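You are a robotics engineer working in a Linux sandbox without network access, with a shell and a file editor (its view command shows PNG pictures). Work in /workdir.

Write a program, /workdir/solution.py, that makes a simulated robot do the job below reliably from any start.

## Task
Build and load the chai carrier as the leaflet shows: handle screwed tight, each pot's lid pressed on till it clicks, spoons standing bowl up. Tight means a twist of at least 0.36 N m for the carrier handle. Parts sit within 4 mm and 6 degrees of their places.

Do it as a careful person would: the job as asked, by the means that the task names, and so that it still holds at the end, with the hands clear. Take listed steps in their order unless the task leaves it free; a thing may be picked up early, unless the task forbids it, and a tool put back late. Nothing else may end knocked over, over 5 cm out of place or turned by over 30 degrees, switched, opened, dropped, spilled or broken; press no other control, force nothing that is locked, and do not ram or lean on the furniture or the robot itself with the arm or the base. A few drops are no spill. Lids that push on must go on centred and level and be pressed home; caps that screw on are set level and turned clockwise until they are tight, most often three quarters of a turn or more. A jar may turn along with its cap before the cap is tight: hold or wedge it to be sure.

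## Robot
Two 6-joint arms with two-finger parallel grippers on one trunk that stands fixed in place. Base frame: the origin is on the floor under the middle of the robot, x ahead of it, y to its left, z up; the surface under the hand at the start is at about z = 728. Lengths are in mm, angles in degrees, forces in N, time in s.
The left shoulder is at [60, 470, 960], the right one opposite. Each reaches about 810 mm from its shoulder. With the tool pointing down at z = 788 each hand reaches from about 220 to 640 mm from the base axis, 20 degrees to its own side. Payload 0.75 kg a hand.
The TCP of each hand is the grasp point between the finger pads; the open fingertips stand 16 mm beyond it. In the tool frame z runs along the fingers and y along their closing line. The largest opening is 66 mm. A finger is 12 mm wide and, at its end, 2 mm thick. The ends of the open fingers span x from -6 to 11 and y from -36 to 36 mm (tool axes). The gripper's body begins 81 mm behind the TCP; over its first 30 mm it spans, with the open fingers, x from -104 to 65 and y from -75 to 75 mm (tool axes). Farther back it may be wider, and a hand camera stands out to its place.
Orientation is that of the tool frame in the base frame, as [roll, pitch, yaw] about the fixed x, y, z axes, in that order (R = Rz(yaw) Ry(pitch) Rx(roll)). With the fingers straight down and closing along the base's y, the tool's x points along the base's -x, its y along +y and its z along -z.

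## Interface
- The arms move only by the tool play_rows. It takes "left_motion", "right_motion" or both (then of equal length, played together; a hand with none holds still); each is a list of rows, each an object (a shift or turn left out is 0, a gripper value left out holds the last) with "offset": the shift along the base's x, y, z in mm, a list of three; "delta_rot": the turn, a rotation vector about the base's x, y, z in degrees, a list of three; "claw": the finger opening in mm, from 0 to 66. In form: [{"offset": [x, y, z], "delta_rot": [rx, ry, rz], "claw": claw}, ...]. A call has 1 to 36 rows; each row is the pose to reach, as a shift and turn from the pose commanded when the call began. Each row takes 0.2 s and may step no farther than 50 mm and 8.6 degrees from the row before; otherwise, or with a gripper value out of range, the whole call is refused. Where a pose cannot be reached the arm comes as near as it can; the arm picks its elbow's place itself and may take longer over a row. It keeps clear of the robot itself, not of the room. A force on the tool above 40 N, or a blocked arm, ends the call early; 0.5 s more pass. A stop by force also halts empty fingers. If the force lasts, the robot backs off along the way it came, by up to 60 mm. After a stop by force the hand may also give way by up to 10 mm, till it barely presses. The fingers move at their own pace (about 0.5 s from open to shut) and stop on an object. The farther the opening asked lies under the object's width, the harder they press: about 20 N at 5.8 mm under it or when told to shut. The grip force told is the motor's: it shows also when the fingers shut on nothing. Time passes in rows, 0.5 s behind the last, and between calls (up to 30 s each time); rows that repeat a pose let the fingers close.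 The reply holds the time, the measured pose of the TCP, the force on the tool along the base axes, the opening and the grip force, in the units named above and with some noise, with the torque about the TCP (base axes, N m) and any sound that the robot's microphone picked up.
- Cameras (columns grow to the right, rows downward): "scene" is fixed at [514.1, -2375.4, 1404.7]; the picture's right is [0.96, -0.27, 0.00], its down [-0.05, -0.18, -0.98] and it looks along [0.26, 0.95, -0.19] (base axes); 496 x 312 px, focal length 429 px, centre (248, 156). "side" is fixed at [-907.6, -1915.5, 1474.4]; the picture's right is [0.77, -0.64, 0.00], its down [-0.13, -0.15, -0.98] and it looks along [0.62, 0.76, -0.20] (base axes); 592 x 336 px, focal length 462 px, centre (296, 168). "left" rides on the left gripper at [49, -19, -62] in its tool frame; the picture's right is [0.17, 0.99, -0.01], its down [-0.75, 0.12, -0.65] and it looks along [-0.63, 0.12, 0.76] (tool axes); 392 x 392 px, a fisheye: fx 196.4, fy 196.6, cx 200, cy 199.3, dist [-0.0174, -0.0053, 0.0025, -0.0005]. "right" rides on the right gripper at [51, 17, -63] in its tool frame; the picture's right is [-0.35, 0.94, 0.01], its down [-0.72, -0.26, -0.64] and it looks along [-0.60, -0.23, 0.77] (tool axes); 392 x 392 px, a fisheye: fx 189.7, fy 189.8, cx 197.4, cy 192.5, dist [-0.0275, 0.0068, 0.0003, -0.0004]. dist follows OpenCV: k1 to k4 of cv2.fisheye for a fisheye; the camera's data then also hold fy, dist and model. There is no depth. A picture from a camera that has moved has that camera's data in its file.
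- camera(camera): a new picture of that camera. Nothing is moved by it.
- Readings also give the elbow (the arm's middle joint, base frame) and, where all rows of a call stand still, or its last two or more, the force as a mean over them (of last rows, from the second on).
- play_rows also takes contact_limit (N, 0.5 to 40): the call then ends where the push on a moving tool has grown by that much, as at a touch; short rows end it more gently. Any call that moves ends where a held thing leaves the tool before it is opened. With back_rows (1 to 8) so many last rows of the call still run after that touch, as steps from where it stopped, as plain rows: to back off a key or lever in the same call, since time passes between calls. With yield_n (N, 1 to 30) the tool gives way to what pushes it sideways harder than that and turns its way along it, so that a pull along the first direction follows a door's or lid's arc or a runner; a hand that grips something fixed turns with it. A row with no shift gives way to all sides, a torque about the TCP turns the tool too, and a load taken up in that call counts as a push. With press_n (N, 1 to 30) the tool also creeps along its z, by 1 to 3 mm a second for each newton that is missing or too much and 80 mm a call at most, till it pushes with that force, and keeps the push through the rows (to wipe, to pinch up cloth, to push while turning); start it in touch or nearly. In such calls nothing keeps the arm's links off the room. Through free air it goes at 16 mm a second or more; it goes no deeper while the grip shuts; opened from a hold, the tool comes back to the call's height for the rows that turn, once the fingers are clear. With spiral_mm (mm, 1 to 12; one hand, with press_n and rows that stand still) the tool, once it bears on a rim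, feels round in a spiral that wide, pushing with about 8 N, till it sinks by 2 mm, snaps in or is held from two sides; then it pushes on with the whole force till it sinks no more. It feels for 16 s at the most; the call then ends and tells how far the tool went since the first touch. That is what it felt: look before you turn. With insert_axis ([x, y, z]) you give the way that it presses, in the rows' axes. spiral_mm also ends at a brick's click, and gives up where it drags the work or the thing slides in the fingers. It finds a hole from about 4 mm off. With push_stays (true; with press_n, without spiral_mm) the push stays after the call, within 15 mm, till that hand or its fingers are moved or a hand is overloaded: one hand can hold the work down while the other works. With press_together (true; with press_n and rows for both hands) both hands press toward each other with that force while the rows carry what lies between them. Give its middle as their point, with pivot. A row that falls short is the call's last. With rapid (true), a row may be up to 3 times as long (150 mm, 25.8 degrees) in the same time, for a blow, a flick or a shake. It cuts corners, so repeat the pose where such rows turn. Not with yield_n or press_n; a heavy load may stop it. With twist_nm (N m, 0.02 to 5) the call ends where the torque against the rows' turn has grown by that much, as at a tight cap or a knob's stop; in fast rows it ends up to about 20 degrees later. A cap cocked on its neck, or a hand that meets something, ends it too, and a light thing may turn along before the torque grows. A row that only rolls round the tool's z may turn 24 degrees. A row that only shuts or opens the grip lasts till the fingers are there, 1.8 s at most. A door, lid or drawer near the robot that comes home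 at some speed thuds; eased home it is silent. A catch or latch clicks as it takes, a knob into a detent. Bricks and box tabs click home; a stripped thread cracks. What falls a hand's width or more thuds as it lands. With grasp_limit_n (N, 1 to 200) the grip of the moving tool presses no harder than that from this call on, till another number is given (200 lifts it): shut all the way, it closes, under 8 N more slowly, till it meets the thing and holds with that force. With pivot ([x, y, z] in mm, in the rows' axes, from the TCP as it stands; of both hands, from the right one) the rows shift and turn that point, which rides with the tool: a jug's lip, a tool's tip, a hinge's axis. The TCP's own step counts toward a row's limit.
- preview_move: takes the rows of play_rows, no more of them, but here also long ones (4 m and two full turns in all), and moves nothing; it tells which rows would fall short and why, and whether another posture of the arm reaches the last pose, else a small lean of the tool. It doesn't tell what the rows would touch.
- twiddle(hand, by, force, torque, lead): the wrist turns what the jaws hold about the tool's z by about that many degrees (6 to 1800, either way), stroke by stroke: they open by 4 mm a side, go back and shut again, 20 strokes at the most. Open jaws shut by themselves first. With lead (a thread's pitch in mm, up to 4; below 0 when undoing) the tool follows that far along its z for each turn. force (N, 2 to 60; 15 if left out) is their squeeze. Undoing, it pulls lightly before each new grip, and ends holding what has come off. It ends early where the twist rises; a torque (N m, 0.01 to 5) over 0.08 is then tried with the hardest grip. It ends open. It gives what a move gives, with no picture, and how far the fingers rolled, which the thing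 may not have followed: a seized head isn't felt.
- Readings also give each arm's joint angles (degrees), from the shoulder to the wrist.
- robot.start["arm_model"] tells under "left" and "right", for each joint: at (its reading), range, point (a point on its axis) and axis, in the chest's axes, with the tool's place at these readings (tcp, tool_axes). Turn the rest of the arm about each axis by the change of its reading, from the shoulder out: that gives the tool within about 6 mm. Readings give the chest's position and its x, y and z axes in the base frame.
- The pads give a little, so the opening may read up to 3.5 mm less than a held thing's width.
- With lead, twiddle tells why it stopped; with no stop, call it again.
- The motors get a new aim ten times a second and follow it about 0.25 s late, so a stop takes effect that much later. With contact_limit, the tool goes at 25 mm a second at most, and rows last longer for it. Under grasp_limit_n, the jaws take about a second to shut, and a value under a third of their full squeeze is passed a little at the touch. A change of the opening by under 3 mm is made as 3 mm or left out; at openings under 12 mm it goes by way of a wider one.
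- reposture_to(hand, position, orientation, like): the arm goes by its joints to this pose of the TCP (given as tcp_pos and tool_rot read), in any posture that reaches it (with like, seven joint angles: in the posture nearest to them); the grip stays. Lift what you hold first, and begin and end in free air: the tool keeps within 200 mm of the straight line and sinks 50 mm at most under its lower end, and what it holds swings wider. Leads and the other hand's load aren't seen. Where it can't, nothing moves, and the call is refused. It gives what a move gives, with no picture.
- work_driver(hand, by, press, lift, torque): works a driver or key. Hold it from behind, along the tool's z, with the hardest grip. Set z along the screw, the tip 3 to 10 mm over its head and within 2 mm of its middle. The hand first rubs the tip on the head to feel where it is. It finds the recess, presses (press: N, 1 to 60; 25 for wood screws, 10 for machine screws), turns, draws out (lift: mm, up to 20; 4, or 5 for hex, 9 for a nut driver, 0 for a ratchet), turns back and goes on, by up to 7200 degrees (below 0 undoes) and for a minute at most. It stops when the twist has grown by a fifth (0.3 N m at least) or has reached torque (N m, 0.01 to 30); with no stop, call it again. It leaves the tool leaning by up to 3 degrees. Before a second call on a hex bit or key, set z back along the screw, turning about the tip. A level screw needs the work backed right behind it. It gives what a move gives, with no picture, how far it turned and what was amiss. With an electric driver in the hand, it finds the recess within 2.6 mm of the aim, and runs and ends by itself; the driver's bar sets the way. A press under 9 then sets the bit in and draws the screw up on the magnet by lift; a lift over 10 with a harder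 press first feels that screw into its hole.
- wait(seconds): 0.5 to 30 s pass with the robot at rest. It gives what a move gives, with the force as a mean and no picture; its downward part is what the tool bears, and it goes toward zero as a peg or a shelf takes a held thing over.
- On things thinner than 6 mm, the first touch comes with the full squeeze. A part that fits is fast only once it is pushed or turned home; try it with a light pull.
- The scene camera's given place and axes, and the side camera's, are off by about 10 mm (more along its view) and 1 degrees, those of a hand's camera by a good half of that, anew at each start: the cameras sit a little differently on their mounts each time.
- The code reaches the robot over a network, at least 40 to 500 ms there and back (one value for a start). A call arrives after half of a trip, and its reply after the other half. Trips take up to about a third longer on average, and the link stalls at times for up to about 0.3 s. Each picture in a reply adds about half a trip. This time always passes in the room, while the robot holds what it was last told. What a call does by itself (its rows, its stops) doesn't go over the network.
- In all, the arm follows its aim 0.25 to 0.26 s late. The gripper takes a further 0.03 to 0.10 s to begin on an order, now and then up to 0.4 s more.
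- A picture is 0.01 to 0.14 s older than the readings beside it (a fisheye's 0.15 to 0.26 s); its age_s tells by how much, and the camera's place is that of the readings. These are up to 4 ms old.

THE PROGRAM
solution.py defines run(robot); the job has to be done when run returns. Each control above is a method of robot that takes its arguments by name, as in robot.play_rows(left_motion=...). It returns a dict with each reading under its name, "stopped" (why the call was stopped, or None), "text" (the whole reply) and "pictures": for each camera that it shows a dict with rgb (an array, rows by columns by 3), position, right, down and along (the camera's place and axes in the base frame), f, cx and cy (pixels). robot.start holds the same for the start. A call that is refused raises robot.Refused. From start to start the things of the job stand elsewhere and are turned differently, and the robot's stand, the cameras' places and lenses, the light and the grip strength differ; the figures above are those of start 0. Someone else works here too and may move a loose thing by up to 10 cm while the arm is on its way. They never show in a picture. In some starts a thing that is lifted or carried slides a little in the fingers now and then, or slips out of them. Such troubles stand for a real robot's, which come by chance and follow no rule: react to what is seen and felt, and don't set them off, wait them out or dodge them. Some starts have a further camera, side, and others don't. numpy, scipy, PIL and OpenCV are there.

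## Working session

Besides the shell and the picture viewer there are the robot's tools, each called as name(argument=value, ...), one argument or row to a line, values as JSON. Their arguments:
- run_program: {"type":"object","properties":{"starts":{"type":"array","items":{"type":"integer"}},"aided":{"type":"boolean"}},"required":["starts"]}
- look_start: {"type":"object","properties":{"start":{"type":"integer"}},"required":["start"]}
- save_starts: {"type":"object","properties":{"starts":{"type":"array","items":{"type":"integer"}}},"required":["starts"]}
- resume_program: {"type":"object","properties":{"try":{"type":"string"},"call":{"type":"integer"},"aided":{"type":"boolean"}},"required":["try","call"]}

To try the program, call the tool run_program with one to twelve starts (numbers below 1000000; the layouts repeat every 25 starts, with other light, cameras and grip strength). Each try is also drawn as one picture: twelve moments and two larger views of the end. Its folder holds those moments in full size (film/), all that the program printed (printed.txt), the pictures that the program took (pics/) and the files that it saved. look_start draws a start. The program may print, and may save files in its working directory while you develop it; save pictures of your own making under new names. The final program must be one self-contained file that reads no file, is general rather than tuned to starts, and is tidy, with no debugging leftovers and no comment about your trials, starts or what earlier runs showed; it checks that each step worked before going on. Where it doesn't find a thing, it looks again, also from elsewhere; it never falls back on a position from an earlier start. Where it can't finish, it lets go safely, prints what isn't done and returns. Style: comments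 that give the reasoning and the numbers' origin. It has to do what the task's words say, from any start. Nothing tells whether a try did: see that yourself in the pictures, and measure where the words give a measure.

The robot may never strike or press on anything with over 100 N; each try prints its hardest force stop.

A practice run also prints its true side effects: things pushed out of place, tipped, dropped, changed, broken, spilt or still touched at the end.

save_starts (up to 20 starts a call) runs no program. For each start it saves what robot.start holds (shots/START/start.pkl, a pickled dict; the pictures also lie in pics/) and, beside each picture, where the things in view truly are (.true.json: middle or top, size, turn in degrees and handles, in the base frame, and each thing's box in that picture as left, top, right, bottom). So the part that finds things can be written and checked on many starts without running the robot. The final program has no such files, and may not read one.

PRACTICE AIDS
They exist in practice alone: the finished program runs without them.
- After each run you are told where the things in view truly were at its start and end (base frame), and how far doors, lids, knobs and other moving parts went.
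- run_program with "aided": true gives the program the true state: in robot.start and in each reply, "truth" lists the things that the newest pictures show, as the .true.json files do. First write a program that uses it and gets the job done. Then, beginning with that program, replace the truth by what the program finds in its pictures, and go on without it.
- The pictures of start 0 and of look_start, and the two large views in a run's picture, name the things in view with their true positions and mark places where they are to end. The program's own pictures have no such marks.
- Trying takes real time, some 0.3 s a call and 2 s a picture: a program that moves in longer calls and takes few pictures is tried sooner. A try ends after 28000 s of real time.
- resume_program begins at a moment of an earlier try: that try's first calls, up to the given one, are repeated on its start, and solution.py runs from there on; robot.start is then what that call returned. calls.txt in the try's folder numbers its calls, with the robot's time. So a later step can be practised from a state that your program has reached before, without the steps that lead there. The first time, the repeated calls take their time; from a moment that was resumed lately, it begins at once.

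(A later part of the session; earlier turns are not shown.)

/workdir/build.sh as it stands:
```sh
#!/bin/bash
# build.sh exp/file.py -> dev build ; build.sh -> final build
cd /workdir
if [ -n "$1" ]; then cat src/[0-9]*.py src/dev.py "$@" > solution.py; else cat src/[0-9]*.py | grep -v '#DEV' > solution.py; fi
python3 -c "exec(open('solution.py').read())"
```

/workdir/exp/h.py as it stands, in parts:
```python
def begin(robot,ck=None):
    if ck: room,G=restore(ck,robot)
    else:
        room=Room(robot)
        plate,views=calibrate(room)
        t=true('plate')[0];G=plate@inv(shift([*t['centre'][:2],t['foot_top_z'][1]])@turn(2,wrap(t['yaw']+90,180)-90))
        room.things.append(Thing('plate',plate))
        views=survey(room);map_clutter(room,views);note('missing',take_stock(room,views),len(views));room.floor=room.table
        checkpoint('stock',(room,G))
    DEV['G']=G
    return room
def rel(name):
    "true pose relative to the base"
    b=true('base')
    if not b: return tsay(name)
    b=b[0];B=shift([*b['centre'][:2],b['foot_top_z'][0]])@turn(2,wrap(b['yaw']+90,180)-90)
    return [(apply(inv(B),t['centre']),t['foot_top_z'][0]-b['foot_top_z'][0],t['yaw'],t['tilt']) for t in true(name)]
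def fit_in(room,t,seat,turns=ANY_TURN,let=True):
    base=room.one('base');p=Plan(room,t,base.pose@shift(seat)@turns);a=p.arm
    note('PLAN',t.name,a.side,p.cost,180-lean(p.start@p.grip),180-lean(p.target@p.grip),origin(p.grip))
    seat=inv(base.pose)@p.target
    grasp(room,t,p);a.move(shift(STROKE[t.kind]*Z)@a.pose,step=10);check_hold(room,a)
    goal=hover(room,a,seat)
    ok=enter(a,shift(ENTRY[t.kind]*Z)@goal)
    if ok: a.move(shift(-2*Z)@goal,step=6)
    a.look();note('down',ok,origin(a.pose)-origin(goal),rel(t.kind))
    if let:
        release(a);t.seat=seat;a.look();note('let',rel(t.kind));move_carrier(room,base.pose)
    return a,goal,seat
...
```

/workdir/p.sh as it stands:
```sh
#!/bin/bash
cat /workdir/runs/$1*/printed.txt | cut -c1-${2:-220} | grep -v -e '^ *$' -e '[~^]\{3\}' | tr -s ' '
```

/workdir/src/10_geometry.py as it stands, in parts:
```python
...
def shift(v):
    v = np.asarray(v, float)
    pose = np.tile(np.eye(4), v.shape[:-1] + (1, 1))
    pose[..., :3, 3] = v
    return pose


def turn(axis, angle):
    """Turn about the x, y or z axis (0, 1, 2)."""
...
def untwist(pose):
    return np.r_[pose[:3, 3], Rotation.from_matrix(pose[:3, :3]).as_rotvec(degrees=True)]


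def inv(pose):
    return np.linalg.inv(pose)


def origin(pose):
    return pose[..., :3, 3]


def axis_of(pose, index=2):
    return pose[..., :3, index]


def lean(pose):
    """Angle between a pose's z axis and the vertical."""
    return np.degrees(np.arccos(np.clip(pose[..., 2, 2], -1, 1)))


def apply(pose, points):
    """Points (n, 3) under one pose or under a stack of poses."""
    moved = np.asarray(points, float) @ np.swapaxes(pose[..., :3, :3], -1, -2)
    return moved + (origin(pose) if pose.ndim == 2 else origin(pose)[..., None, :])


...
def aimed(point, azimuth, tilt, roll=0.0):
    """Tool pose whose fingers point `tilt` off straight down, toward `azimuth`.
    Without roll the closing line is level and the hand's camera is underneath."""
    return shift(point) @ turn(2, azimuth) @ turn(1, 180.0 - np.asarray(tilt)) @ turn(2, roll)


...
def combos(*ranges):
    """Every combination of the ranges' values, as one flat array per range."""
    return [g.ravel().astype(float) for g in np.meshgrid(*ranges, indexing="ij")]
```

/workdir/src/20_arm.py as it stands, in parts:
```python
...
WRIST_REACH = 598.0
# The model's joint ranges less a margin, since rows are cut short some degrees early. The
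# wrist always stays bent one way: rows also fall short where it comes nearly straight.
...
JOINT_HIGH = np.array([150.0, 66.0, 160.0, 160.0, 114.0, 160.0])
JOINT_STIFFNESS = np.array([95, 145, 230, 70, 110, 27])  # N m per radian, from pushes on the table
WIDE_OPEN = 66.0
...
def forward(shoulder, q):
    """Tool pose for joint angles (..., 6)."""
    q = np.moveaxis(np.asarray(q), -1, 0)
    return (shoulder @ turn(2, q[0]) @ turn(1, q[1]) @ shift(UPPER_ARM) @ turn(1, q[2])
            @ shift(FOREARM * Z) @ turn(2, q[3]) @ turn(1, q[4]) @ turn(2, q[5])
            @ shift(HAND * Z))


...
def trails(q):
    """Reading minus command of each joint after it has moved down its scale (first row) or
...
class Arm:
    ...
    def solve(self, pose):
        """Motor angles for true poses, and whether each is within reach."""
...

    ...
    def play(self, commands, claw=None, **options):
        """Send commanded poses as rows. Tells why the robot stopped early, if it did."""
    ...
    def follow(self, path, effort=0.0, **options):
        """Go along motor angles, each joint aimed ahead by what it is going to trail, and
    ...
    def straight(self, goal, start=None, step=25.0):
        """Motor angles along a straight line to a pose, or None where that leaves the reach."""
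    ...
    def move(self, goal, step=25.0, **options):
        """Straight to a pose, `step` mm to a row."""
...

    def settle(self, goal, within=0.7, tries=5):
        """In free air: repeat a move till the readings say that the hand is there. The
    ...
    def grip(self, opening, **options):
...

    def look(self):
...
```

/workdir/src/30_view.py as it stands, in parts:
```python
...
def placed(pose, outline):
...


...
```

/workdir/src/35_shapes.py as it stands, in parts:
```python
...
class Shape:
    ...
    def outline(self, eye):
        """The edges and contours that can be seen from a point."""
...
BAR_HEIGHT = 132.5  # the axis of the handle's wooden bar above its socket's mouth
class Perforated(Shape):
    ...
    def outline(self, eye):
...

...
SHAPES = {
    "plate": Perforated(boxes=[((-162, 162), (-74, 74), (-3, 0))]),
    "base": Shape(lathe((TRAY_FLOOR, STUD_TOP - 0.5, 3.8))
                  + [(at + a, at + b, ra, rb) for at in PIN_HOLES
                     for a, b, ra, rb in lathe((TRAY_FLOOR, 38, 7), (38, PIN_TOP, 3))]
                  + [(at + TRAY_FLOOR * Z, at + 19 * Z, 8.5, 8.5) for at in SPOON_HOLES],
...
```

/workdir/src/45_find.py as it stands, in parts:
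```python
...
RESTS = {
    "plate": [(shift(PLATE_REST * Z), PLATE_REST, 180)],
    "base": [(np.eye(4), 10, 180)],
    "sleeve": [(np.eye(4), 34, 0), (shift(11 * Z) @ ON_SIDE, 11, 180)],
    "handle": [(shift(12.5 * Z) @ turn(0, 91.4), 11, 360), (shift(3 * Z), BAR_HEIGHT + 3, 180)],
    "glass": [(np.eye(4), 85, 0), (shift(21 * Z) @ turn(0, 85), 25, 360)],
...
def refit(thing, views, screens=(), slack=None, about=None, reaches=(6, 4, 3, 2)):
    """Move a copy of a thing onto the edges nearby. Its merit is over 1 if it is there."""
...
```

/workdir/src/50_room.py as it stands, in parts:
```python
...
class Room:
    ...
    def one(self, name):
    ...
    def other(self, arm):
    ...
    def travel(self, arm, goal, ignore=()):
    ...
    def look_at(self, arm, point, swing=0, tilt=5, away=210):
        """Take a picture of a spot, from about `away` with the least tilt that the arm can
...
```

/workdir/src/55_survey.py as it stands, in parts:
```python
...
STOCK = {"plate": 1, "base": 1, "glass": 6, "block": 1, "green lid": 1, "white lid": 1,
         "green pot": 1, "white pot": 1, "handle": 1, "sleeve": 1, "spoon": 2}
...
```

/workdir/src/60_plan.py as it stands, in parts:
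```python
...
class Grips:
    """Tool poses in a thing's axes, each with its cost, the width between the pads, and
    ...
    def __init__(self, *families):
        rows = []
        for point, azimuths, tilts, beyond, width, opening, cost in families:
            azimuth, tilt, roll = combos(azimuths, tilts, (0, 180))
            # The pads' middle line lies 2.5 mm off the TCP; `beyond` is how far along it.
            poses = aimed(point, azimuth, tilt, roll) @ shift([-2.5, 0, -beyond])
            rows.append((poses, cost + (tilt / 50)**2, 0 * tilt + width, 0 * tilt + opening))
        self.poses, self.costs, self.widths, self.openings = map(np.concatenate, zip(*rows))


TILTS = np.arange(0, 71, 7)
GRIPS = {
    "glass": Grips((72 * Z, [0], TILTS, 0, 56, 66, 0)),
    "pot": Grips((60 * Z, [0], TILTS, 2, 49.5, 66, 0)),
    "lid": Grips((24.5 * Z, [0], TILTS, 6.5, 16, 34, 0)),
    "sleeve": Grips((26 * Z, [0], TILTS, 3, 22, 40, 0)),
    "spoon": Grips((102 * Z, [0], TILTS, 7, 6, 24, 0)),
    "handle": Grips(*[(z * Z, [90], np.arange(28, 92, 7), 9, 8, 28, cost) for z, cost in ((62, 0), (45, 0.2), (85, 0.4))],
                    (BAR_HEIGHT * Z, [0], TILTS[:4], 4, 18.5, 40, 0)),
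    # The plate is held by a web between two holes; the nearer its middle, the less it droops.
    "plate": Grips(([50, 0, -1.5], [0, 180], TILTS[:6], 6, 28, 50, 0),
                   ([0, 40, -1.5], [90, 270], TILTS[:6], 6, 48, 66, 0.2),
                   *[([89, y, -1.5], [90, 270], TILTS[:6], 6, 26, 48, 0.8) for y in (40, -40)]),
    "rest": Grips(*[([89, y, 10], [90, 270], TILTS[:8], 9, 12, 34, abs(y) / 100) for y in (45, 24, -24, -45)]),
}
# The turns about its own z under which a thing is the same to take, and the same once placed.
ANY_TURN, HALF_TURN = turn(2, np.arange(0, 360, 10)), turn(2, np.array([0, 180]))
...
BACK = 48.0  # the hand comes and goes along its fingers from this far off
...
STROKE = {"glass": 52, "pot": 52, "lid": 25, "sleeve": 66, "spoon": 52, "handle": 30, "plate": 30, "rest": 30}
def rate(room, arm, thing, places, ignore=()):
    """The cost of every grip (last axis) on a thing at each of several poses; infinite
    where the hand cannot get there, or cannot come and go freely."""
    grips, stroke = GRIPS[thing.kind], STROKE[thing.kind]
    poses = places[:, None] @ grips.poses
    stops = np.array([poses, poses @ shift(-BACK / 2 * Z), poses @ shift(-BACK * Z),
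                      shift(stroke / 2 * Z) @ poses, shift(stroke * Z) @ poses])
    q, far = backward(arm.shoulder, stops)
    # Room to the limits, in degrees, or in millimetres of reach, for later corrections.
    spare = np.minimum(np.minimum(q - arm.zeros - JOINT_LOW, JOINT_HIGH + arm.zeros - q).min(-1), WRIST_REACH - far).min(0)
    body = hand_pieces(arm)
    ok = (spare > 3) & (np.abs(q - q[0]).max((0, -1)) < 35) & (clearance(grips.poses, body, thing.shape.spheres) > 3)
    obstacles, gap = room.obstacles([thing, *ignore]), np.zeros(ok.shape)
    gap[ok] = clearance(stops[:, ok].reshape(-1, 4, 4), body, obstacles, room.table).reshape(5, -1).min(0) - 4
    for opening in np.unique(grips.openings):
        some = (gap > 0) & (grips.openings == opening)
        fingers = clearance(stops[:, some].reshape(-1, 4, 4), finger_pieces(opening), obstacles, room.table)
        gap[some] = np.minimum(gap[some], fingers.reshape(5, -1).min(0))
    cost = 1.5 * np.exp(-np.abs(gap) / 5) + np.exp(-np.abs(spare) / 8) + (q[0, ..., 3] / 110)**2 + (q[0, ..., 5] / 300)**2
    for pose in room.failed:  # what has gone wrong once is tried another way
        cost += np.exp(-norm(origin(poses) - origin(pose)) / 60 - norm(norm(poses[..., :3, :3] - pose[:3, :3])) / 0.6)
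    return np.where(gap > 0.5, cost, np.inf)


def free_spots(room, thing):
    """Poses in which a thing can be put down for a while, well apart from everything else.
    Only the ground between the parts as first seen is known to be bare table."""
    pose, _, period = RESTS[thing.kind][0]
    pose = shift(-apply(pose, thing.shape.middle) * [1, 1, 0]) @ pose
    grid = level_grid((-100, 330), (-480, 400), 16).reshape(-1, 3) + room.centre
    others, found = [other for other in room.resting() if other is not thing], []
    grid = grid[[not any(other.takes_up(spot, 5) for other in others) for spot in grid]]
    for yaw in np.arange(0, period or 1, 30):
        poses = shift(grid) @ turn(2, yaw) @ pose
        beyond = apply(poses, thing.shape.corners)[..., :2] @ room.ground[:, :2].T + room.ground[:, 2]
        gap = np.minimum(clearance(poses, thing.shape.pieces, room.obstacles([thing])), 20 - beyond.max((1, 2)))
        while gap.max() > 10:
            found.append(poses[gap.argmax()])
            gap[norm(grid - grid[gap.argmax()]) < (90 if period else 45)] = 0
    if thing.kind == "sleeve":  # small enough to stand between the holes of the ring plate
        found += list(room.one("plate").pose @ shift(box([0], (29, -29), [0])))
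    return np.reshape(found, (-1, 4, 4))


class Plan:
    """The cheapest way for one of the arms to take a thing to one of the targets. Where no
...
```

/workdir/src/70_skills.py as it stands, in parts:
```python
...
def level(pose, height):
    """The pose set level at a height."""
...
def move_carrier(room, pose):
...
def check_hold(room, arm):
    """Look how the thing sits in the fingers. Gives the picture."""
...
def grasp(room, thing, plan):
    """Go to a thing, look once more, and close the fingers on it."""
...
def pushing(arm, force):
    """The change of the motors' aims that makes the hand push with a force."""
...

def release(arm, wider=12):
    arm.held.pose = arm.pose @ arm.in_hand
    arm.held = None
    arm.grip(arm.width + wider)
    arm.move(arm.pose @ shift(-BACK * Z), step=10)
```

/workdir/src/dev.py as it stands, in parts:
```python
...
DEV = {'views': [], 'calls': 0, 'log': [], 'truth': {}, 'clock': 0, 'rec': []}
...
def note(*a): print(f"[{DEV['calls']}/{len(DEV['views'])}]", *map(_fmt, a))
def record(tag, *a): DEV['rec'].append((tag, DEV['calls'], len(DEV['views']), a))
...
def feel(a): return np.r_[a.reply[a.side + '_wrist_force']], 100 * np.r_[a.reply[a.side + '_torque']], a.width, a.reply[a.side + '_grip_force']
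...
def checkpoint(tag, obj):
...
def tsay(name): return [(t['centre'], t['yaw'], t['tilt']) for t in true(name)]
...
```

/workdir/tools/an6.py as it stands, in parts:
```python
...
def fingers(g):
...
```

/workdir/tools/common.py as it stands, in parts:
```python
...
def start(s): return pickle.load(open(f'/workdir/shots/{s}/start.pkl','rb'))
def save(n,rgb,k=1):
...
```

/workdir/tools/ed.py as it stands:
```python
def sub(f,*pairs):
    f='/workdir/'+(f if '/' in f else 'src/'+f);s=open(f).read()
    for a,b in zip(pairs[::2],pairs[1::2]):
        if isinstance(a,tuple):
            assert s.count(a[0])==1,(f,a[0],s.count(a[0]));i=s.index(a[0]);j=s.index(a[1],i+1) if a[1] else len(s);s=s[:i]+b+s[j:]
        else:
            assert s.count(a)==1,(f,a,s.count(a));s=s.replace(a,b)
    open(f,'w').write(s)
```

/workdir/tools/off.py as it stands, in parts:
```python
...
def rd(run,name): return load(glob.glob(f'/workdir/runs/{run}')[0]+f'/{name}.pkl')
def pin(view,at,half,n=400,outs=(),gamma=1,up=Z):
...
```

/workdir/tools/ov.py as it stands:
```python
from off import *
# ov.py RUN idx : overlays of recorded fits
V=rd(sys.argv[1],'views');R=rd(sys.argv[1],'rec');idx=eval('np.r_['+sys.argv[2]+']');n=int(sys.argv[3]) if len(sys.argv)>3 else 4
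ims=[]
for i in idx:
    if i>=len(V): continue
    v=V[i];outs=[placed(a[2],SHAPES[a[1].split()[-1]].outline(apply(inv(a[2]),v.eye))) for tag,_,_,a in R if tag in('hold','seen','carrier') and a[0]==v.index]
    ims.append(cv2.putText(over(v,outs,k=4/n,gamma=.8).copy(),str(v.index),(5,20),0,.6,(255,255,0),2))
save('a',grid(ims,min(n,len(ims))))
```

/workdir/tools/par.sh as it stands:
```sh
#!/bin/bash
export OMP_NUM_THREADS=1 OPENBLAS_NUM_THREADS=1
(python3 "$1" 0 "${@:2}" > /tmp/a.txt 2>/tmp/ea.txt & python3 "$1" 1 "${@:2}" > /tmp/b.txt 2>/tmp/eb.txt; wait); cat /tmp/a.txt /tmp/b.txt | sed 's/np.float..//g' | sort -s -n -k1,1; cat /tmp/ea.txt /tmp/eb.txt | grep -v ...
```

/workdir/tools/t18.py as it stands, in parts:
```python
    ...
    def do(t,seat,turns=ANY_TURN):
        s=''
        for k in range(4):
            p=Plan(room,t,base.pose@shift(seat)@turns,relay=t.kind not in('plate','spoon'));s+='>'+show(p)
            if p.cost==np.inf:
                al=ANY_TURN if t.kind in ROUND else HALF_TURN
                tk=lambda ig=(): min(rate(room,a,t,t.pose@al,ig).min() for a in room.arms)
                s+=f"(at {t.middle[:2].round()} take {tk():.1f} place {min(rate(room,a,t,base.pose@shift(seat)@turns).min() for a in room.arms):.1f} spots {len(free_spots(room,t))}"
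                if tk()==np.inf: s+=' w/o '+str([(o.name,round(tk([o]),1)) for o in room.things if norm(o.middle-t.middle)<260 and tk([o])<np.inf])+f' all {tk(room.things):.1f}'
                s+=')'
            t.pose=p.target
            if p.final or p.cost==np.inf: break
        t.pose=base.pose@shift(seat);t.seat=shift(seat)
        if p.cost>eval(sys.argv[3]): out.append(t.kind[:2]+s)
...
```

```bash
cd /workdir/tools && cat > e.py <<'E'
from ed import sub
sub('20_arm.py',('# The model\'s joint ranges less','JOINT_STIFFNESS'),'''# The model's joint ranges, less a margin where the job can spare it. The wrist always stays
# bent one way, since it has to whirl round to pass through straight.
JOINT_LOW = np.array([-150.0, -60.0, 25.0, -168.0, 9.0, -168.0])
JOINT_HIGH = np.array([150.0, 70.0, 165.0, 168.0, 122.0, 168.0])
''')
sub('60_plan.py',
('TILTS = np','    # The plate is held'),'''TILTS = np.arange(0, 71, 7)
GRIPS = {  # where the fingers aim, azimuths, tilts, how far short the TCP stays, width, opening, cost
    # A glass at the limit of the reach is taken with the very tips.
    "glass": Grips((72 * Z, [0], TILTS, 0, 56, 66, 0), (76 * Z, [0], TILTS[7:], 12, 56, 66, 1.5),
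                   *[(79 * Z, [0], (56, 60, 64, 68), short, 54, 66, short / 5) for short in (19, 23, 27)]),
    "pot": Grips((60 * Z, [0], TILTS, 2, 49.5, 66, 0)),
    "lid": Grips((24.5 * Z, [0], TILTS, 6.5, 16, 34, 0)),
    "sleeve": Grips((26 * Z, [0], TILTS, 3, 22, 40, 0)),
    "spoon": Grips((102 * Z, [0], TILTS, 7, 6, 24, 0)),
    # The handle by its stem, by its bar from above, or, as it lies, across its bar.
    "handle": Grips(*[(z * Z, [90], np.arange(35, 127, 7), 10, 8, 26, cost) for z, cost in ((62, 0), (42, 0.3), (85, 0.3))],
                    (70 * Z, [70, 110], np.arange(42, 127, 14), 11.5, 8, 20, 0.8),
                    (105 * Z, [90], np.arange(76, 127, 14), 10, 8, 26, 1),
                    (BAR_HEIGHT * Z, [0], TILTS[:4], 4, 18.5, 40, 0),
                    *[([x, 0, BAR_HEIGHT], np.arange(48, 133, 14), [90], 9, 17, 36, 1, 90) for x in (20, -20)]),
''',
'''        for point, azimuths, tilts, beyond, width, opening, cost in families:
            azimuth, tilt, roll = combos(azimuths, tilts, (0, 180))
            # The pads' middle line lies 2.5 mm off the TCP; `beyond` is how far along it.
            poses = aimed(point, azimuth, tilt, roll) @ shift([-2.5, 0, -beyond])''',
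'''        for point, azimuths, tilts, short, width, opening, cost, *rolled in families:
            azimuth, tilt, roll = combos(azimuths, tilts, (0, 180))
            # The pads' middle line lies 2.5 mm off the TCP.
            poses = aimed(point, azimuth, tilt, roll + sum(rolled)) @ shift([-2.5, 0, -short])''',
('    # Room to the limits','    body = '),'''    # Room to the limits for later corrections, roughly in millimetres at the fingers.
    spare = np.minimum(q - arm.zeros - JOINT_LOW, JOINT_HIGH + arm.zeros - q) * [4, 4, 2, 0.6, 0.6, 0.6]
    spare = np.minimum(spare.min(-1), WRIST_REACH - far).min(0)
''',
'''    pose, _, period = RESTS[thing.kind][0]
''','''    if thing.kind == "spoon" and lean(thing.pose) < 20:  # it is just turned where it stands
        return thing.pose @ ANY_TURN[1:18:2]
    pose, _, period = RESTS[thing.kind][0]
''')
sub('tools/t18.py',"not in('plate','spoon')","!='plate'")
E
python3 e.py; time ./par.sh t18.py "range(25)" 3.5
```

```text
0 9 gl>r49:3.8
1 8
2 8 ha>r63:4.5
3 11
4 11
5 7 ha>r63:3.8 sp>l56:4.0
6 11
7 12 ha>--(at [ 271. -377.] take inf place 0.0 spots 76 w/o [('block', (0.6)), ('spoon', (1.5))] all 0.4)
8 6 ha>r63:4.4 po>r49:4.0
9 14
10 9 ha>r63:4.0
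11 6
12 8 ha>r77:4.3
13 9 ha>r70:4.6 sp>--(at [ 388. -296.] take 0.5 place 0.4 spots 9)
14 12 ha>r56:5.0
15 10
16 13 ha>r76:5.4 sp>r49:3.6
17 9 sl>r42:3.7 ha>r77:4.6
18 9 ha>r56:3.5
19 10 ha>r63:3.7
20 8 ha>r49:3.8
21 12 ha>r90:6.5 gl>--(at [777. 143.] take inf place 0.3 spots 43 w/o [] all inf)
22 9 ha>r63:3.6
23 16 ha>r76:5.4
24 6
real	2m3.998s
user	3m39.532s
sys	0m18.169s
```

```bash
cd /workdir/tools && cat > e.py <<'E'
from ed import sub
sub('70_skills.py',('def release(',None),'''def release(arm, wider=12):
    arm.held.pose = arm.pose @ arm.in_hand
    arm.held = None
    arm.grip(arm.width + wider)
    arm.move(arm.pose @ shift(-BACK * Z), step=10)


def pick(room, thing, plan):
    grasp(room, thing, plan)
    plan.arm.move(shift(STROKE[thing.kind] * Z) @ plan.arm.pose, step=10)
    check_hold(room, plan.arm)


def put_down(room, arm, target):
    """Set what is held on the table."""
    room.travel(arm, arm.solve(shift(25 * Z) @ target @ inv(arm.in_hand))[0])
    check_hold(room, arm)
    goal = target @ inv(arm.in_hand)
    arm.move(shift(6 * Z) @ goal, step=8)
    arm.move(shift(-4 * Z) @ goal, step=3)
    note('put', origin(arm.pose) - origin(goal))  #DEV
    release(arm)


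''')
sub('exp/h.py',("    base=room.one('base');p=Plan","    goal=hover"),'''    base=room.one('base')
    for _ in range(4):
        p=Plan(room,t,base.pose@shift(seat)@turns,relay=True);a=p.arm
        note('PLAN',t.name,a.side,p.final,p.cost,180-lean(p.start@p.grip),180-lean(p.target@p.grip),origin(p.grip),origin(p.target))
        pick(room,t,p)
        if p.final: break
        put_down(room,a,p.target)
    seat=inv(base.pose)@p.target
''',"    DEV['G']=G\n","""    DEV['G']=G
    for t in room.things: t.shape=SHAPES[t.kind]
    if not hasattr(room,'ground'): room.ground=ConvexHull(np.vstack([apply(t.pose,t.shape.corners)[:,:2] for t in room.things if t.name in STOCK])).equations
""")
E
python3 e.py; cd ..; cat > exp/e7.py <<'E'
def experiment(robot):
    room=begin(robot,'/workdir/runs/017_start1/ck_swap.pkl')
    a,goal,seat=fit_in(room,room.one('handle'),41*Z,let=False)
    o=room.other(a);room.look_at(o,origin(room.one('plate').pose)+30*Z,tilt=55,away=90);note(rel('handle'))
    checkpoint('handle',(room,DEV['G']))
E
./build.sh exp/h.py exp/e7.py
```

```text
(no output)
```

resume_program(
  try="017_start1",
  call=163,
  aided=true,
)

```text
start 1: the program ran to its end; ended at 315 s after 24 calls; force stops 0; side effects: chai handle is still touched; picture: runs/019_start1/film.png
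truly, at the start (base frame, mm): carrier base middle [566.0, -40.0, 757.0], turned -84.0 degrees; spacer sleeve middle [516.0, -291.0, 746.0], turned -34.0 degrees; ring plate middle [379.0, -43.0, 746.0], turned 92.0 degrees; cutting glass middle [344.0, 206.0, 771.0], turned -131.0 degrees; cutting glass middle [715.0, -369.0, 771.0], turned -26.0 degrees; cutting glass middle [532.0, 194.0, 771.0], turned 2.0 degrees; cutting glass middle [480.0, 296.0, 771.0], turned -136.0 degrees; cutting glass middle [419.0, -254.0, 771.0], turned -137.0 degrees; cutting glass middle [610.0, 317.0, 771.0], turned 9.0 degrees; white sugar pot middle [645.0, 257.0, 764.0], turned -180.0 degrees; green fennel pot middle [300.0, 313.0, 764.0], turned -36.0 degrees; stirring spoon middle [345.0, -321.0, 795.0], turned -37.0 degrees; stirring spoon middle [352.0, -362.0, 795.0], turned -47.0 degrees; carrier handle middle [347.0, -403.0, 740.0], turned 73.0 degrees; white pot lid middle [477.0, -378.0, 742.0], turned -88.0 degrees; green pot lid middle [654.0, -319.0, 742.0], turned 172.0 degrees
truly, at the end (base frame, mm): carrier base middle [380.0, -29.0, 757.0], turned -89.0 degrees; spacer sleeve middle [381.0, -28.0, 751.0], turned -83.0 degrees; ring plate middle [379.0, -29.0, 769.0], turned 91.0 degrees; cutting glass middle [344.0, 206.0, 771.0], turned -131.0 degrees; cutting glass middle [715.0, -369.0, 771.0], turned -26.0 degrees; cutting glass middle [532.0, 194.0, 771.0], turned 2.0 degrees; cutting glass middle [480.0, 296.0, 771.0], turned -136.0 degrees; cutting glass middle [419.0, -254.0, 771.0], turned -137.0 degrees; cutting glass middle [610.0, 317.0, 771.0], turned 9.0 degrees; white sugar pot middle [645.0, 257.0, 764.0], turned -180.0 degrees; green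 fennel pot middle [300.0, 313.0, 764.0], turned -36.0 degrees; stirring spoon middle [345.0, -319.0, 795.0], turned -37.0 degrees; stirring spoon middle [352.0, -361.0, 795.0], turned -47.0 degrees; carrier handle middle [380.0, -29.0, 846.0], turned -147.0 degrees; white pot lid middle [477.0, -378.0, 742.0], turned -88.0 degrees; green pot lid middle [654.0, -319.0, 742.0], turned 172.0 degrees
```

```bash
cd /workdir && ./p.sh 019; cd tools; python3 ov.py '019*' 0:8 4
```

```text
[163/0] PLAN handle right True 4.85 12.58 77.0 [-0. -9.2 89.7] [377.4 -34.6 770.4]
[166/1] seen handle 1.62 [-1.3 1.9 2.9 -1.4 -1. -1.3]
[171/1] at [-1.5 0.4 -2.1 -0.1 -0.4 0. ]
[172/1] width 8.9 [-0.9 0.4 -1.4 0. -0.3 -0.2]
[174/2] hold handle 0.74 115 [-1.1 -0.2 -0.9 -0. 2.3 -0.4] 8.9
[177/3] hold handle 0.72 114 [-1.5 0.6 -1.4 -0.5 2.9 -0.2] 8.9
[177/3] carrier 0.97 129 [-1.5 0.7 0.7 0.2 0.1 -0.1]
[180/3] over [ 0.4 -0.2 3.3]
[181/3] enter 1.0 [ 0.7 1.1 -0.5] [-15.6 -10.1 8.7] [-37. -4. -16.] 9.2 33.3
[182/3] enter 1.8 [ 0.3 1.1 -0.8] [11.6 7. -4.7] [ -2. -8. -15.] 8.9 32.8
[183/3] enter 2.6 [-1.1 0.2 -0.9] [-11.4 -6.8 8.4] [ 1. -5. -5.] 8.9 32.6
[184/3] enter 3.5 [-1.7 -0.9 -1. ] [-14. -11.2 8.4] [-7. 8. 25.] 9.2 32.8
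[185/3] enter None [-1.3 -2.6 -8.8] [19. 10.1 -9.7] [ 7. -12. 35.] 9.2 32.7
[187/4] down True [ 0.4 -0.2 4.6] [(array([ 0., -0., 117.]), 46.0, -147.0, 0)]
[187/4] [(array([ 0., -0., 117.]), 46.0, -147.0, 0)]
[187/4] CHECKPOINT handle call 187 clock 315.3
real 43 cpu 2
```

View /workdir/view/a.png

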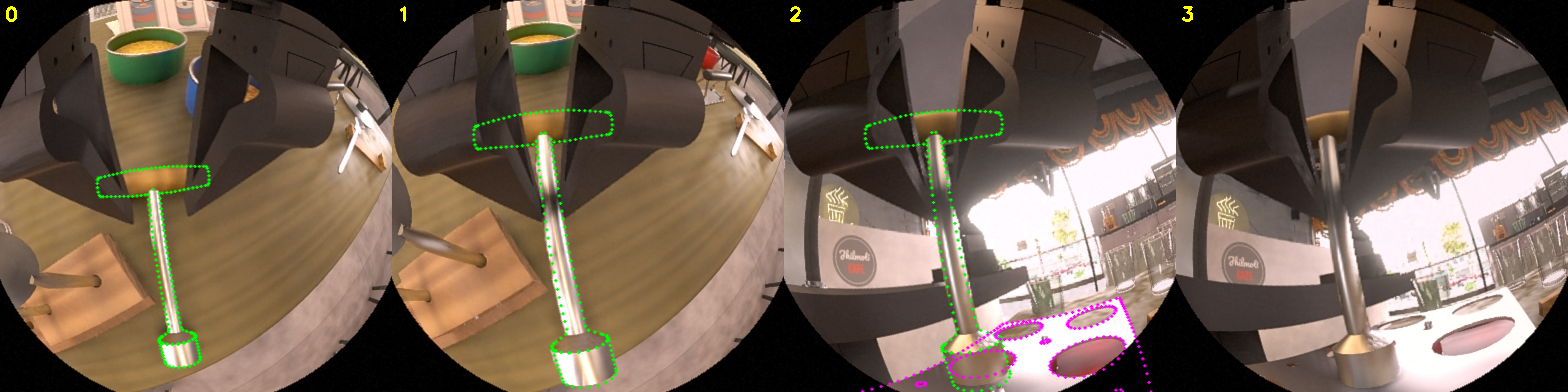

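```bash
cd /workdir && cat > exp/e9.py <<'E'
def experiment(robot):
    room=begin(robot,'/workdir/runs/019_start1/ck_handle.pkl');a=room.arms[1];h=room.one('handle');base=room.one('base')
    release(a);a.look();note(rel('handle'))
    h.seat=level(inv(base.pose)@h.pose,46);move_carrier(room,base.pose)
    poses=h.pose@aimed((BAR_HEIGHT-4)*Z,np.array([0,180]),0)
    q,ok=a.solve(shift(50*Z)@poses);note(q,ok);i=np.where(ok,q[:,5],999).argmin()
    a.grip(50);room.travel(a,q[i]);v=a.look();f=refit(h,[v],slack=(5,5,3,1,1,10));record('seen',v.index,'handle',f.pose);note(f.merit,untwist(inv(h.pose@shift(132*Z))@f.pose@shift(132*Z)))
    goal=level(f.pose@shift(BAR_HEIGHT*Z),apply(f.pose,BAR_HEIGHT*Z)[2])@aimed(-4*Z,180*i,0)
    a.move(goal,step=8);a.settle(goal);a.grip(0);note(untwist(inv(goal)@a.pose),feel(a));a.look()
    checkpoint('bar',(room,DEV['G']))
    q0=a.q.copy();e=pushing(a,-10*Z)
    for t in np.arange(q0[5],166,12):
        q=q0.copy();q[5]=t;a.play(forward(a.nominal,[q-trails(q).mean(0)+e]*3));f=feel(a)
        note(t,a.q[5]-t,origin(a.pose)-origin(goal),*f,rel('handle'),tsay('base'))
        if abs(f[1][2])>70: break
    a.look()
E
./build.sh exp/h.py exp/e9.py
```

```text
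(no output)
```

resume_program(
  try="019_start1",
  call=187,
  aided=true,
)

```text
start 1: the program ran to its end; ended at 352 s after 29 calls; force stops 0; side effects: chai handle is still touched; picture: runs/020_start1/film.png
truly, at the start (base frame, mm): carrier base middle [566.0, -40.0, 757.0], turned -84.0 degrees; spacer sleeve middle [516.0, -291.0, 746.0], turned -34.0 degrees; ring plate middle [379.0, -43.0, 746.0], turned 92.0 degrees; cutting glass middle [344.0, 206.0, 771.0], turned -131.0 degrees; cutting glass middle [715.0, -369.0, 771.0], turned -26.0 degrees; cutting glass middle [532.0, 194.0, 771.0], turned 2.0 degrees; cutting glass middle [480.0, 296.0, 771.0], turned -136.0 degrees; cutting glass middle [419.0, -254.0, 771.0], turned -137.0 degrees; cutting glass middle [610.0, 317.0, 771.0], turned 9.0 degrees; white sugar pot middle [645.0, 257.0, 764.0], turned -180.0 degrees; green fennel pot middle [300.0, 313.0, 764.0], turned -36.0 degrees; stirring spoon middle [345.0, -321.0, 795.0], turned -37.0 degrees; stirring spoon middle [352.0, -362.0, 795.0], turned -47.0 degrees; carrier handle middle [347.0, -403.0, 740.0], turned 73.0 degrees; white pot lid middle [477.0, -378.0, 742.0], turned -88.0 degrees; green pot lid middle [654.0, -319.0, 742.0], turned 172.0 degrees
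truly, at the end (base frame, mm): carrier base middle [380.0, -29.0, 757.0], turned -89.0 degrees; ring plate middle [379.0, -29.0, 769.0], turned 91.0 degrees; cutting glass middle [344.0, 206.0, 771.0], turned -131.0 degrees; cutting glass middle [715.0, -369.0, 771.0], turned -26.0 degrees; cutting glass middle [532.0, 194.0, 771.0], turned 2.0 degrees; cutting glass middle [480.0, 296.0, 771.0], turned -136.0 degrees; cutting glass middle [419.0, -254.0, 771.0], turned -137.0 degrees; cutting glass middle [610.0, 317.0, 771.0], turned 9.0 degrees; white sugar pot middle [645.0, 257.0, 764.0], turned -180.0 degrees; green fennel pot middle [300.0, 313.0, 764.0], turned -36.0 degrees; stirring spoon middle [345.0, -319.0, 795.0], turned -37.0 degrees; stirring spoon middle [352.0, -361.0, 795.0], turned -47.0 degrees; carrier handle middle [380.0, -29.0, 846.0], turned 69.0 degrees; white pot lid middle [477.0, -378.0, 742.0], turned -88.0 degrees; green pot lid middle [654.0, -319.0, 742.0], turned 172.0 degrees; plate rest middle [559.0, 20.0, 737.0], turned -84.0 degrees
```

```bash
cd /workdir && ./p.sh 020 | sed 's/array//g'; cd tools; python3 ov.py '020*' 0:8 4
```

```text
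[190/1] [(([ 0., -0., 117.]), 46.0, -147.0, 0)]
[190/1] [[ 53.8 41. 47.9 1. 90.1 11.1]
 [ 53.8 41. 47.9 1. 90.1 -168.9]] [ True False]
[194/2] 1.72 [ 0.9 0.8 0.2 -0. -0. -7.4]
[201/2] [1.4 0.2 0. 0.1 0.4 0. ] (([-1.9, -2.5, 0. ]), ([ 28., -15., -2.]), 16.5, 31.1)
[202/3] CHECKPOINT bar call 202 clock 335.0
[203/3] 18.69 0.02 [-1.3 -0.7 -0.4] [ 2.7 4.2 10.5] [30. -8. -3.] 16.5 31.2 [(([ 0., -0., 117.]), 46.0, -147.0, 0)] [([380.0, -29.0, 757.0], -89.0, 0)]
[204/3] 30.69 -0.48 [-1.5 -0.6 -0.4] [ 8.7 11.3 13.2] [-19. 23. 9.] 16.5 30.6 [(([ 0., -0., 117.]), 46.0, -159.0, 0)] [([380.0, -29.0, 757.0], -89.0, 0)]
[205/3] 42.69 -0.53 [-1.7 -0.4 -0.4] [ 2.6 5.5 10.1] [-23. 18. 10.] 16.5 30.9 [(([ 0., -0., 117.]), 46.0, -171.0, 0)] [([380.0, -29.0, 757.0], -89.0, 0)]
[206/3] 54.69 -0.41 [-1.7 -0.3 -0.5] [0.5 0.5 8.9] [-12. 6. 7.] 16.5 30.9 [(([ 0., -0., 117.]), 46.0, 177.0, 0)] [([380.0, -29.0, 757.0], -89.0, 0)]
[207/3] 66.69 -0.53 [-1.7 -0.5 -0.4] [-3.7 -4.2 7.1] [-5. -5. 8.] 16.5 30.3 [(([ 0., -0., 117.]), 46.0, 165.0, 0)] [([380.0, -29.0, 757.0], -89.0, 0)]
[208/3] 78.69 -0.62 [-1.7 -0.4 -0.4] [-0.1 0.2 8.6] [-29. 10. 13.] 16.5 31.3 [(([ 0., -0., 117.]), 46.0, 153.0, 0)] [([380.0, -29.0, 757.0], -89.0, 0)]
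[209/3] 90.69 -0.32 [-1.5 -0.1 -0.5] [ -8.6 -11.8 7.9] [ 30. -25. 10.] 16.5 30.8 [(([ 0., -0., 117.]), 46.0, 141.0, 0)] [([380.0, -29.0, 757.0], -89.0, 0)]
[210/3] 102.69 -0.4 [-1.5 -0.1 -0.5] [-1.2 0.1 8.9] [-26. 19. 10.] 16.5 30.5 [(([ 0., -0., 117.]), 46.0, 129.0, 0)] [([380.0, -29.0, 757.0], -89.0, 0)]
[211/3] 114.69 -0.48 [-1.4 0.3 -0.5] [-0.2 0.6 9.1] [-19. 19. 9.] 16.5 30.9 [(([ 0., -0., 117.]), 46.0, 117.0, 0)] [([380.0, -29.0, 757.0], -89.0, 0)]
[212/3] 126.69 -0.6 [-1.3 0.2 -0.5] [-1.6 -0.6 8.5] [-18. 23. 12.] 16.5 30.9 [(([ 0., -0., 117.]), 46.0, 106.0, 0)] [([380.0, -29.0, 757.0], -89.0, 0)]
[213/3] 138.69 -0.37 [-1. 0.3 -0.6] [-5.8 -8.4 6.9] [17. -8. 9.] 16.5 31.0 [(([ 0., -0., 117.]), 46.0, 93.0, 0)] [([380.0, -29.0, 757.0], -89.0, 0)]
[214/3] 150.69 -0.56 [-0.9 0.2 -0.6] [8.3 9.3 9.3] [-17. 27. 8.] 16.5 30.4 [(([ 0., -0., 117.]), 46.0, 81.0, 0)] [([380.0, -29.0, 757.0], -89.0, 0)]
[215/3] 162.69 -0.43 [-0.5 0.3 -1. ] [ 8. 10. 12.2] [-27. 27. 9.] 16.5 31.0 [(([ 0., -0., 117.]), 46.0, 69.0, 0)] [([380.0, -29.0, 757.0], -89.0, 0)]
real 39 cpu 1
```

View /workdir/view/a.png

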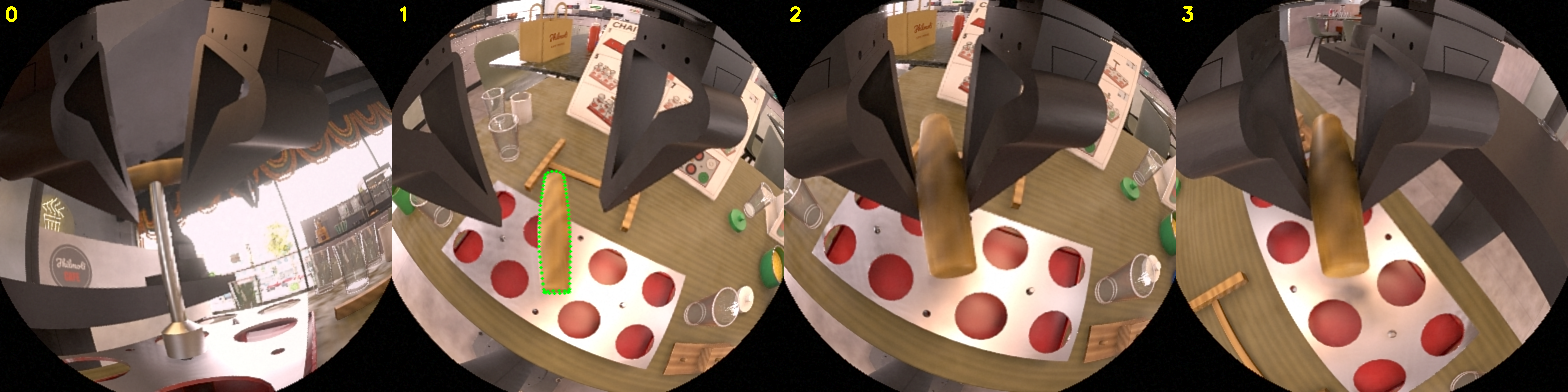

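```bash
cd /workdir && cat > exp/e9.py <<'E'
def experiment(robot):
    room=begin(robot,'/workdir/runs/020_start1/ck_bar.pkl');a=room.arms[1];h=room.one('handle');base=room.one('base')
    q0=a.q.copy();e=pushing(a,-10*Z);P=a.pose;total=0
    for k in range(12):
        q0=a.q.copy();qs=np.tile(q0,(30,1));qs[:,5]=np.linspace(q0[5],164,30)
        r=a.play(forward(a.nominal,qs-trails(q0).mean(0)+e),twist_nm=0.2);total+=a.q[5]-q0[5]
        note(k,total,r,origin(a.pose)-origin(P),*feel(a),rel('handle'),tsay('base'))
        if r: break
        a.follow([a.q+.05]);a.grip(40);a.move(shift(36*Z)@a.pose,step=12);a.follow(np.linspace(a.q,a.q-[0,0,0,0,0,180],24))
        a.settle(shift(origin(P)-origin(a.pose)-total/360*1.25*Z)@a.pose);a.grip(0)
    checkpoint('snug',(room,DEV['G']))
    for k in range(14):
        a.play([a.command@turn(2,3)]*2);f=feel(a);note(a.q[5],origin(a.pose)-origin(P),*f,rel('handle'),tsay('base'))
        if abs(f[1][2])>90: break
    a.look()
E
./build.sh exp/h.py exp/e9.py
```

```text
(no output)
```

resume_program(
  try="020_start1",
  call=202,
  aided=true,
)

```text
start 1: the program ran to its end; ended at 647 s after 158 calls; force stops 0; side effects: chai rest tipped; chai rest on the floor; chai cup4 broken; chai handle is still touched; picture: runs/021_start1/film.png
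truly, at the start (base frame, mm): carrier base middle [566.0, -40.0, 757.0], turned -84.0 degrees; spacer sleeve middle [516.0, -291.0, 746.0], turned -34.0 degrees; ring plate middle [379.0, -43.0, 746.0], turned 92.0 degrees; cutting glass middle [344.0, 206.0, 771.0], turned -131.0 degrees; cutting glass middle [715.0, -369.0, 771.0], turned -26.0 degrees; cutting glass middle [532.0, 194.0, 771.0], turned 2.0 degrees; cutting glass middle [480.0, 296.0, 771.0], turned -136.0 degrees; cutting glass middle [419.0, -254.0, 771.0], turned -137.0 degrees; cutting glass middle [610.0, 317.0, 771.0], turned 9.0 degrees; white sugar pot middle [645.0, 257.0, 764.0], turned -180.0 degrees; green fennel pot middle [300.0, 313.0, 764.0], turned -36.0 degrees; stirring spoon middle [345.0, -321.0, 795.0], turned -37.0 degrees; stirring spoon middle [352.0, -362.0, 795.0], turned -47.0 degrees; carrier handle middle [347.0, -403.0, 740.0], turned 73.0 degrees; white pot lid middle [477.0, -378.0, 742.0], turned -88.0 degrees; green pot lid middle [654.0, -319.0, 742.0], turned 172.0 degrees
truly, at the end (base frame, mm): carrier base middle [380.0, -30.0, 757.0], turned -47.0 degrees; ring plate middle [379.0, -30.0, 769.0], turned 133.0 degrees; cutting glass middle [344.0, 206.0, 771.0], turned -131.0 degrees; cutting glass middle [715.0, -369.0, 771.0], turned -26.0 degrees; cutting glass middle [532.0, 194.0, 771.0], turned 2.0 degrees; cutting glass middle [480.0, 296.0, 771.0], turned -136.0 degrees; cutting glass middle [1508.0, 1948.0, -59957.0], turned 43.0 degrees; cutting glass middle [610.0, 317.0, 771.0], turned 9.0 degrees; white sugar pot middle [645.0, 257.0, 764.0], turned -180.0 degrees; green fennel pot middle [300.0, 313.0, 764.0], turned -36.0 degrees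; stirring spoon middle [285.0, -364.0, 795.0], turned 19.0 degrees; stirring spoon middle [324.0, -385.0, 795.0], turned 8.0 degrees; carrier handle middle [380.0, -30.0, 841.0], turned -146.0 degrees; white pot lid middle [477.0, -378.0, 742.0], turned -88.0 degrees; green pot lid middle [654.0, -319.0, 742.0], turned 172.0 degrees; spoon block middle [279.0, -364.0, 747.0], turned -26.0 degrees
```

```bash
cd /workdir && ./p.sh 021 300| sed 's/array//g'
```

```text
[204/0] 0 144.61 None [ 0.7 0.8 -0.8] [ 3.8 5.3 10.7] [-31. 30. 7.] 16.5 30.8 [(([ 0., -0., 117.]), 46.0, 68.0, 0)] [([380.0, -29.0, 757.0], -89.0, 0)]
[216/0] 1 324.56 None [ 0.1 -0.4 -3. ] [0. 1.8 9.7] [-11. -3. 12.] 16.2 32.8 [(([ 0., 0., 116.]), 45.0, -110.0, 0)] [([379.0, -29.0, 757.0], -89.0, 0)]
[226/0] 2 504.78 None [ 0.2 -0.1 -3.6] [ 8.5 10.5 13.4] [-32. 16. 12.] 16.2 33.0 [(([ 0., 0., 115.]), 45.0, 70.0, 0)] [([379.0, -29.0, 757.0], -89.0, 0)]
[237/0] 3 684.56 None [-0.2 0. -4.4] [ 9.8 13.5 16.9] [-36. 21. 10.] 16.5 32.9 [(([ 0., 0., 115.]), 44.0, -109.0, 0)] [([379.0, -29.0, 757.0], -89.0, 0)]
[248/0] 4 864.88 None [-0.4 -0.5 -4.9] [1.2 1.5 8.5] [-30. 22. 9.] 16.2 33.1 [(([ 0., 0., 114.]), 43.0, 70.0, 0)] [([379.0, -29.0, 757.0], -89.0, 0)]
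[261/0] 5 1045.02 None [-0.5 -1.2 -6.1] [-2.8 -5. 7.9] [-18. 0. 12.] 16.2 33.3 [(([ 0., 0., 114.]), 43.0, -110.0, 0)] [([379.0, -29.0, 757.0], -89.0, 0)]
[274/0] 6 1225.26 None [ 0.1 -0.8 -6.6] [ 3.9 4.9 11.7] [ 5. 12. 7.] 16.2 32.9 [(([ 0., 0., 113.]), 42.0, 70.0, 0)] [([379.0, -29.0, 757.0], -89.0, 0)]
[287/0] 7 1405.12 None [ -0.5 -0.4 -13.6] [-2.3 -1.9 4.7] [ 16. -13. 5.] 14.9 32.8 [(([ 0., 0., 112.]), 42.0, -110.0, 0)] [([379.0, -29.0, 757.0], -89.0, 0)]
[300/0] 8 1582.5 None [ -2.7 -1.7 -16.3] [-0.4 -2.3 5.9] [-1. 0. 66.] 15.1 32.8 [(([ 0., -0., 112.]), 41.0, 76.0, 0)] [([376.0, -32.0, 757.0], 171.0, 0)]
[313/0] robot says {'heard': 'crash, thud, thud, thud'}
[313/0] 9 1764.6 None [ -3.6 -0.8 -16.5] [-2.1 -1.6 4.9] [ 23. -24. 66.] 14.9 32.4 [(([ 0., -0., 112.]), 41.0, -104.0, 0)] [([376.0, -29.0, 757.0], -7.0, 0)]
[324/0] 10 1944.94 None [ -3.1 0.2 -12.4] [-7.9 -9.5 4.6] [ 13. -24. 104.] 19.4 33.4 [(([ -0., 0., 112.]), 41.0, 86.0, 0)] [([377.0, -28.0, 757.0], -175.0, 0)]
[336/0] 11 2127.49 None [ -3. 0.4 -12.5] [-5.5 -8.2 7.5] [33. -3. 97.] 20.2 33.3 [(([ -0., 0., 112.]), 41.0, -93.0, 0)] [([377.0, -29.0, 757.0], 6.0, 0)]
[345/0] CHECKPOINT snug call 345 clock 633.8
[346/0] -18.9 [ 0.5 -0. -8.3] [-6.9 -9.2 -8.3] [ 29. -17. 2.] 16.2 33.4 [(([ 0., -0., 112.]), 41.0, -109.0, 0)] [([379.0, -31.0, 757.0], -10.0, 0)]
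[347/0] -16.04 [ 0.4 -0.2 -8.3] [ -8.7 -12.1 -8.3] [ 35. -26. 4.] 16.2 32.5 [(([ 0., -0., 112.]), 41.0, -112.0, 0)] [([379.0, -31.0, 757.0], -13.0, 0)]
[348/0] -13.02 [ 1.6 0.4 -8.3] [ 4.8 6.7 -1.9] [-31. 16. 10.] 16.2 32.8 [(([ -0., -0., 112.]), 41.0, -115.0, 0)] [([380.0, -30.0, 757.0], -16.0, 0)]
[349/0] -10.09 [ 1.6 0.4 -8.3] [-2.6 -1.3 -5.9] [ 23. -11. 4.] 16.2 33.1 [(([ 0., 0., 112.]), 41.0, -118.0, 0)] [([380.0, -30.0, 757.0], -19.0, 0)]
[350/0] -7.6 [ 1.7 0.3 -8.5] [11.4 14.6 -0.6] [-21. 18. 26.] 16.2 33.0 [(([ 0., 0., 112.]), 41.0, -120.0, 0)] [([380.0, -30.0, 757.0], -21.0, 0)]
[351/0] -3.87 [ 1.8 0.2 -8.5] [ 6.6 7.8 -1.7] [-14. 14. 7.] 16.2 32.8 [(([ 0., 0., 112.]), 41.0, -123.0, 0)] [([380.0, -30.0, 757.0], -24.0, 0)]
[352/0] -0.87 [ 1.8 -0. -8.6] [-6.8 -9.2 -7.7] [ 33. -25. 0.] 16.2 33.2 [(([ 0., 0., 112.]), 41.0, -126.0, 0)] [([380.0, -30.0, 757.0], -27.0, 0)]
[353/0] 2.26 [ 1.7 -0.1 -8.5] [-4.5 -5.5 -8.1] [ 17. -23. 3.] 16.2 32.7 [(([ 0., 0., 112.]), 41.0, -129.0, 0)] [([380.0, -31.0, 757.0], -30.0, 0)]
[354/0] 5.16 [ 1.7 -0.2 -8.5] [-6.3 -7.5 -6.6] [ 34. -25. 6.] 16.2 33.6 [(([ 0., -0., 112.]), 41.0, -132.0, 0)] [([380.0, -31.0, 757.0], -33.0, 0)]
[355/0] 8.16 [ 1.6 -0.4 -8.5] [-4. -5.9 -7.2] [ 29. -19. 2.] 16.2 33.3 [(([ -0., 0., 112.]), 41.0, -135.0, 0)] [([380.0, -31.0, 757.0], -36.0, 0)]
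[356/0] 10.56 [ 2.3 0.5 -8.5] [10.8 13.3 -0.6] [-34. 7. 24.] 16.2 33.4 [(([ -0., 0., 112.]), 41.0, -137.0, 0)] [([380.0, -30.0, 757.0], -38.0, 0)]
[357/0] 13.74 [ 2. 0.6 -8.5] [ 2.2 2.2 -3.1] [ 8. -31. 7.] 16.2 32.8 [(([ 0., 0., 112.]), 41.0, -140.0, 0)] [([380.0, -30.0, 757.0], -40.0, 0)]
[358/0] 16.43 [ 2.1 0.6 -8.6] [ 8. 11. 0.] [-17. 10. 30.] 16.2 33.3 [(([ 0., 0., 112.]), 41.0, -142.0, 0)] [([380.0, -30.0, 757.0], -43.0, 0)]
[359/0] 20.0 [ 1.9 0.6 -8.5] [-1.9 -3.1 -5.8] [ 18. -34. 9.] 16.2 33.2 [(([ 0., 0., 112.]), 41.0, -146.0, 0)] [([380.0, -30.0, 757.0], -47.0, 0)]
real 350 cpu 1
```

```bash
cd /workdir/tools && cat > t19.py <<'E'
from off import *
V=rd('019*','views');R=rd('019*','rec');ims=[]
for i in (0,1,2):
    v=V[i];P=[a[2] for tag,_,_,a in R if tag in('hold','seen') and a[0]==v.index][0]
    o=placed(P,SHAPES['handle'].outline(apply(inv(P),v.eye)))
    ims.append(pin(v,apply(P,60*Z),70,700,[o],.8,up=axis_of(P))[:,200:500])
v=rd('020*','views')[0];_,(room,G)=rd('020*','ck_bar');P=room.one('base').pose@shift(46*Z)@turn(2,-58)
ims.append(pin(v,apply(P,60*Z),90,700,[placed(P,SHAPES['handle'].outline(apply(inv(P),v.eye)))],.8,up=axis_of(P))[:,150:550])
save('a',np.hstack(ims))
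E
python3 t19.py
```

```text
(no output)
```

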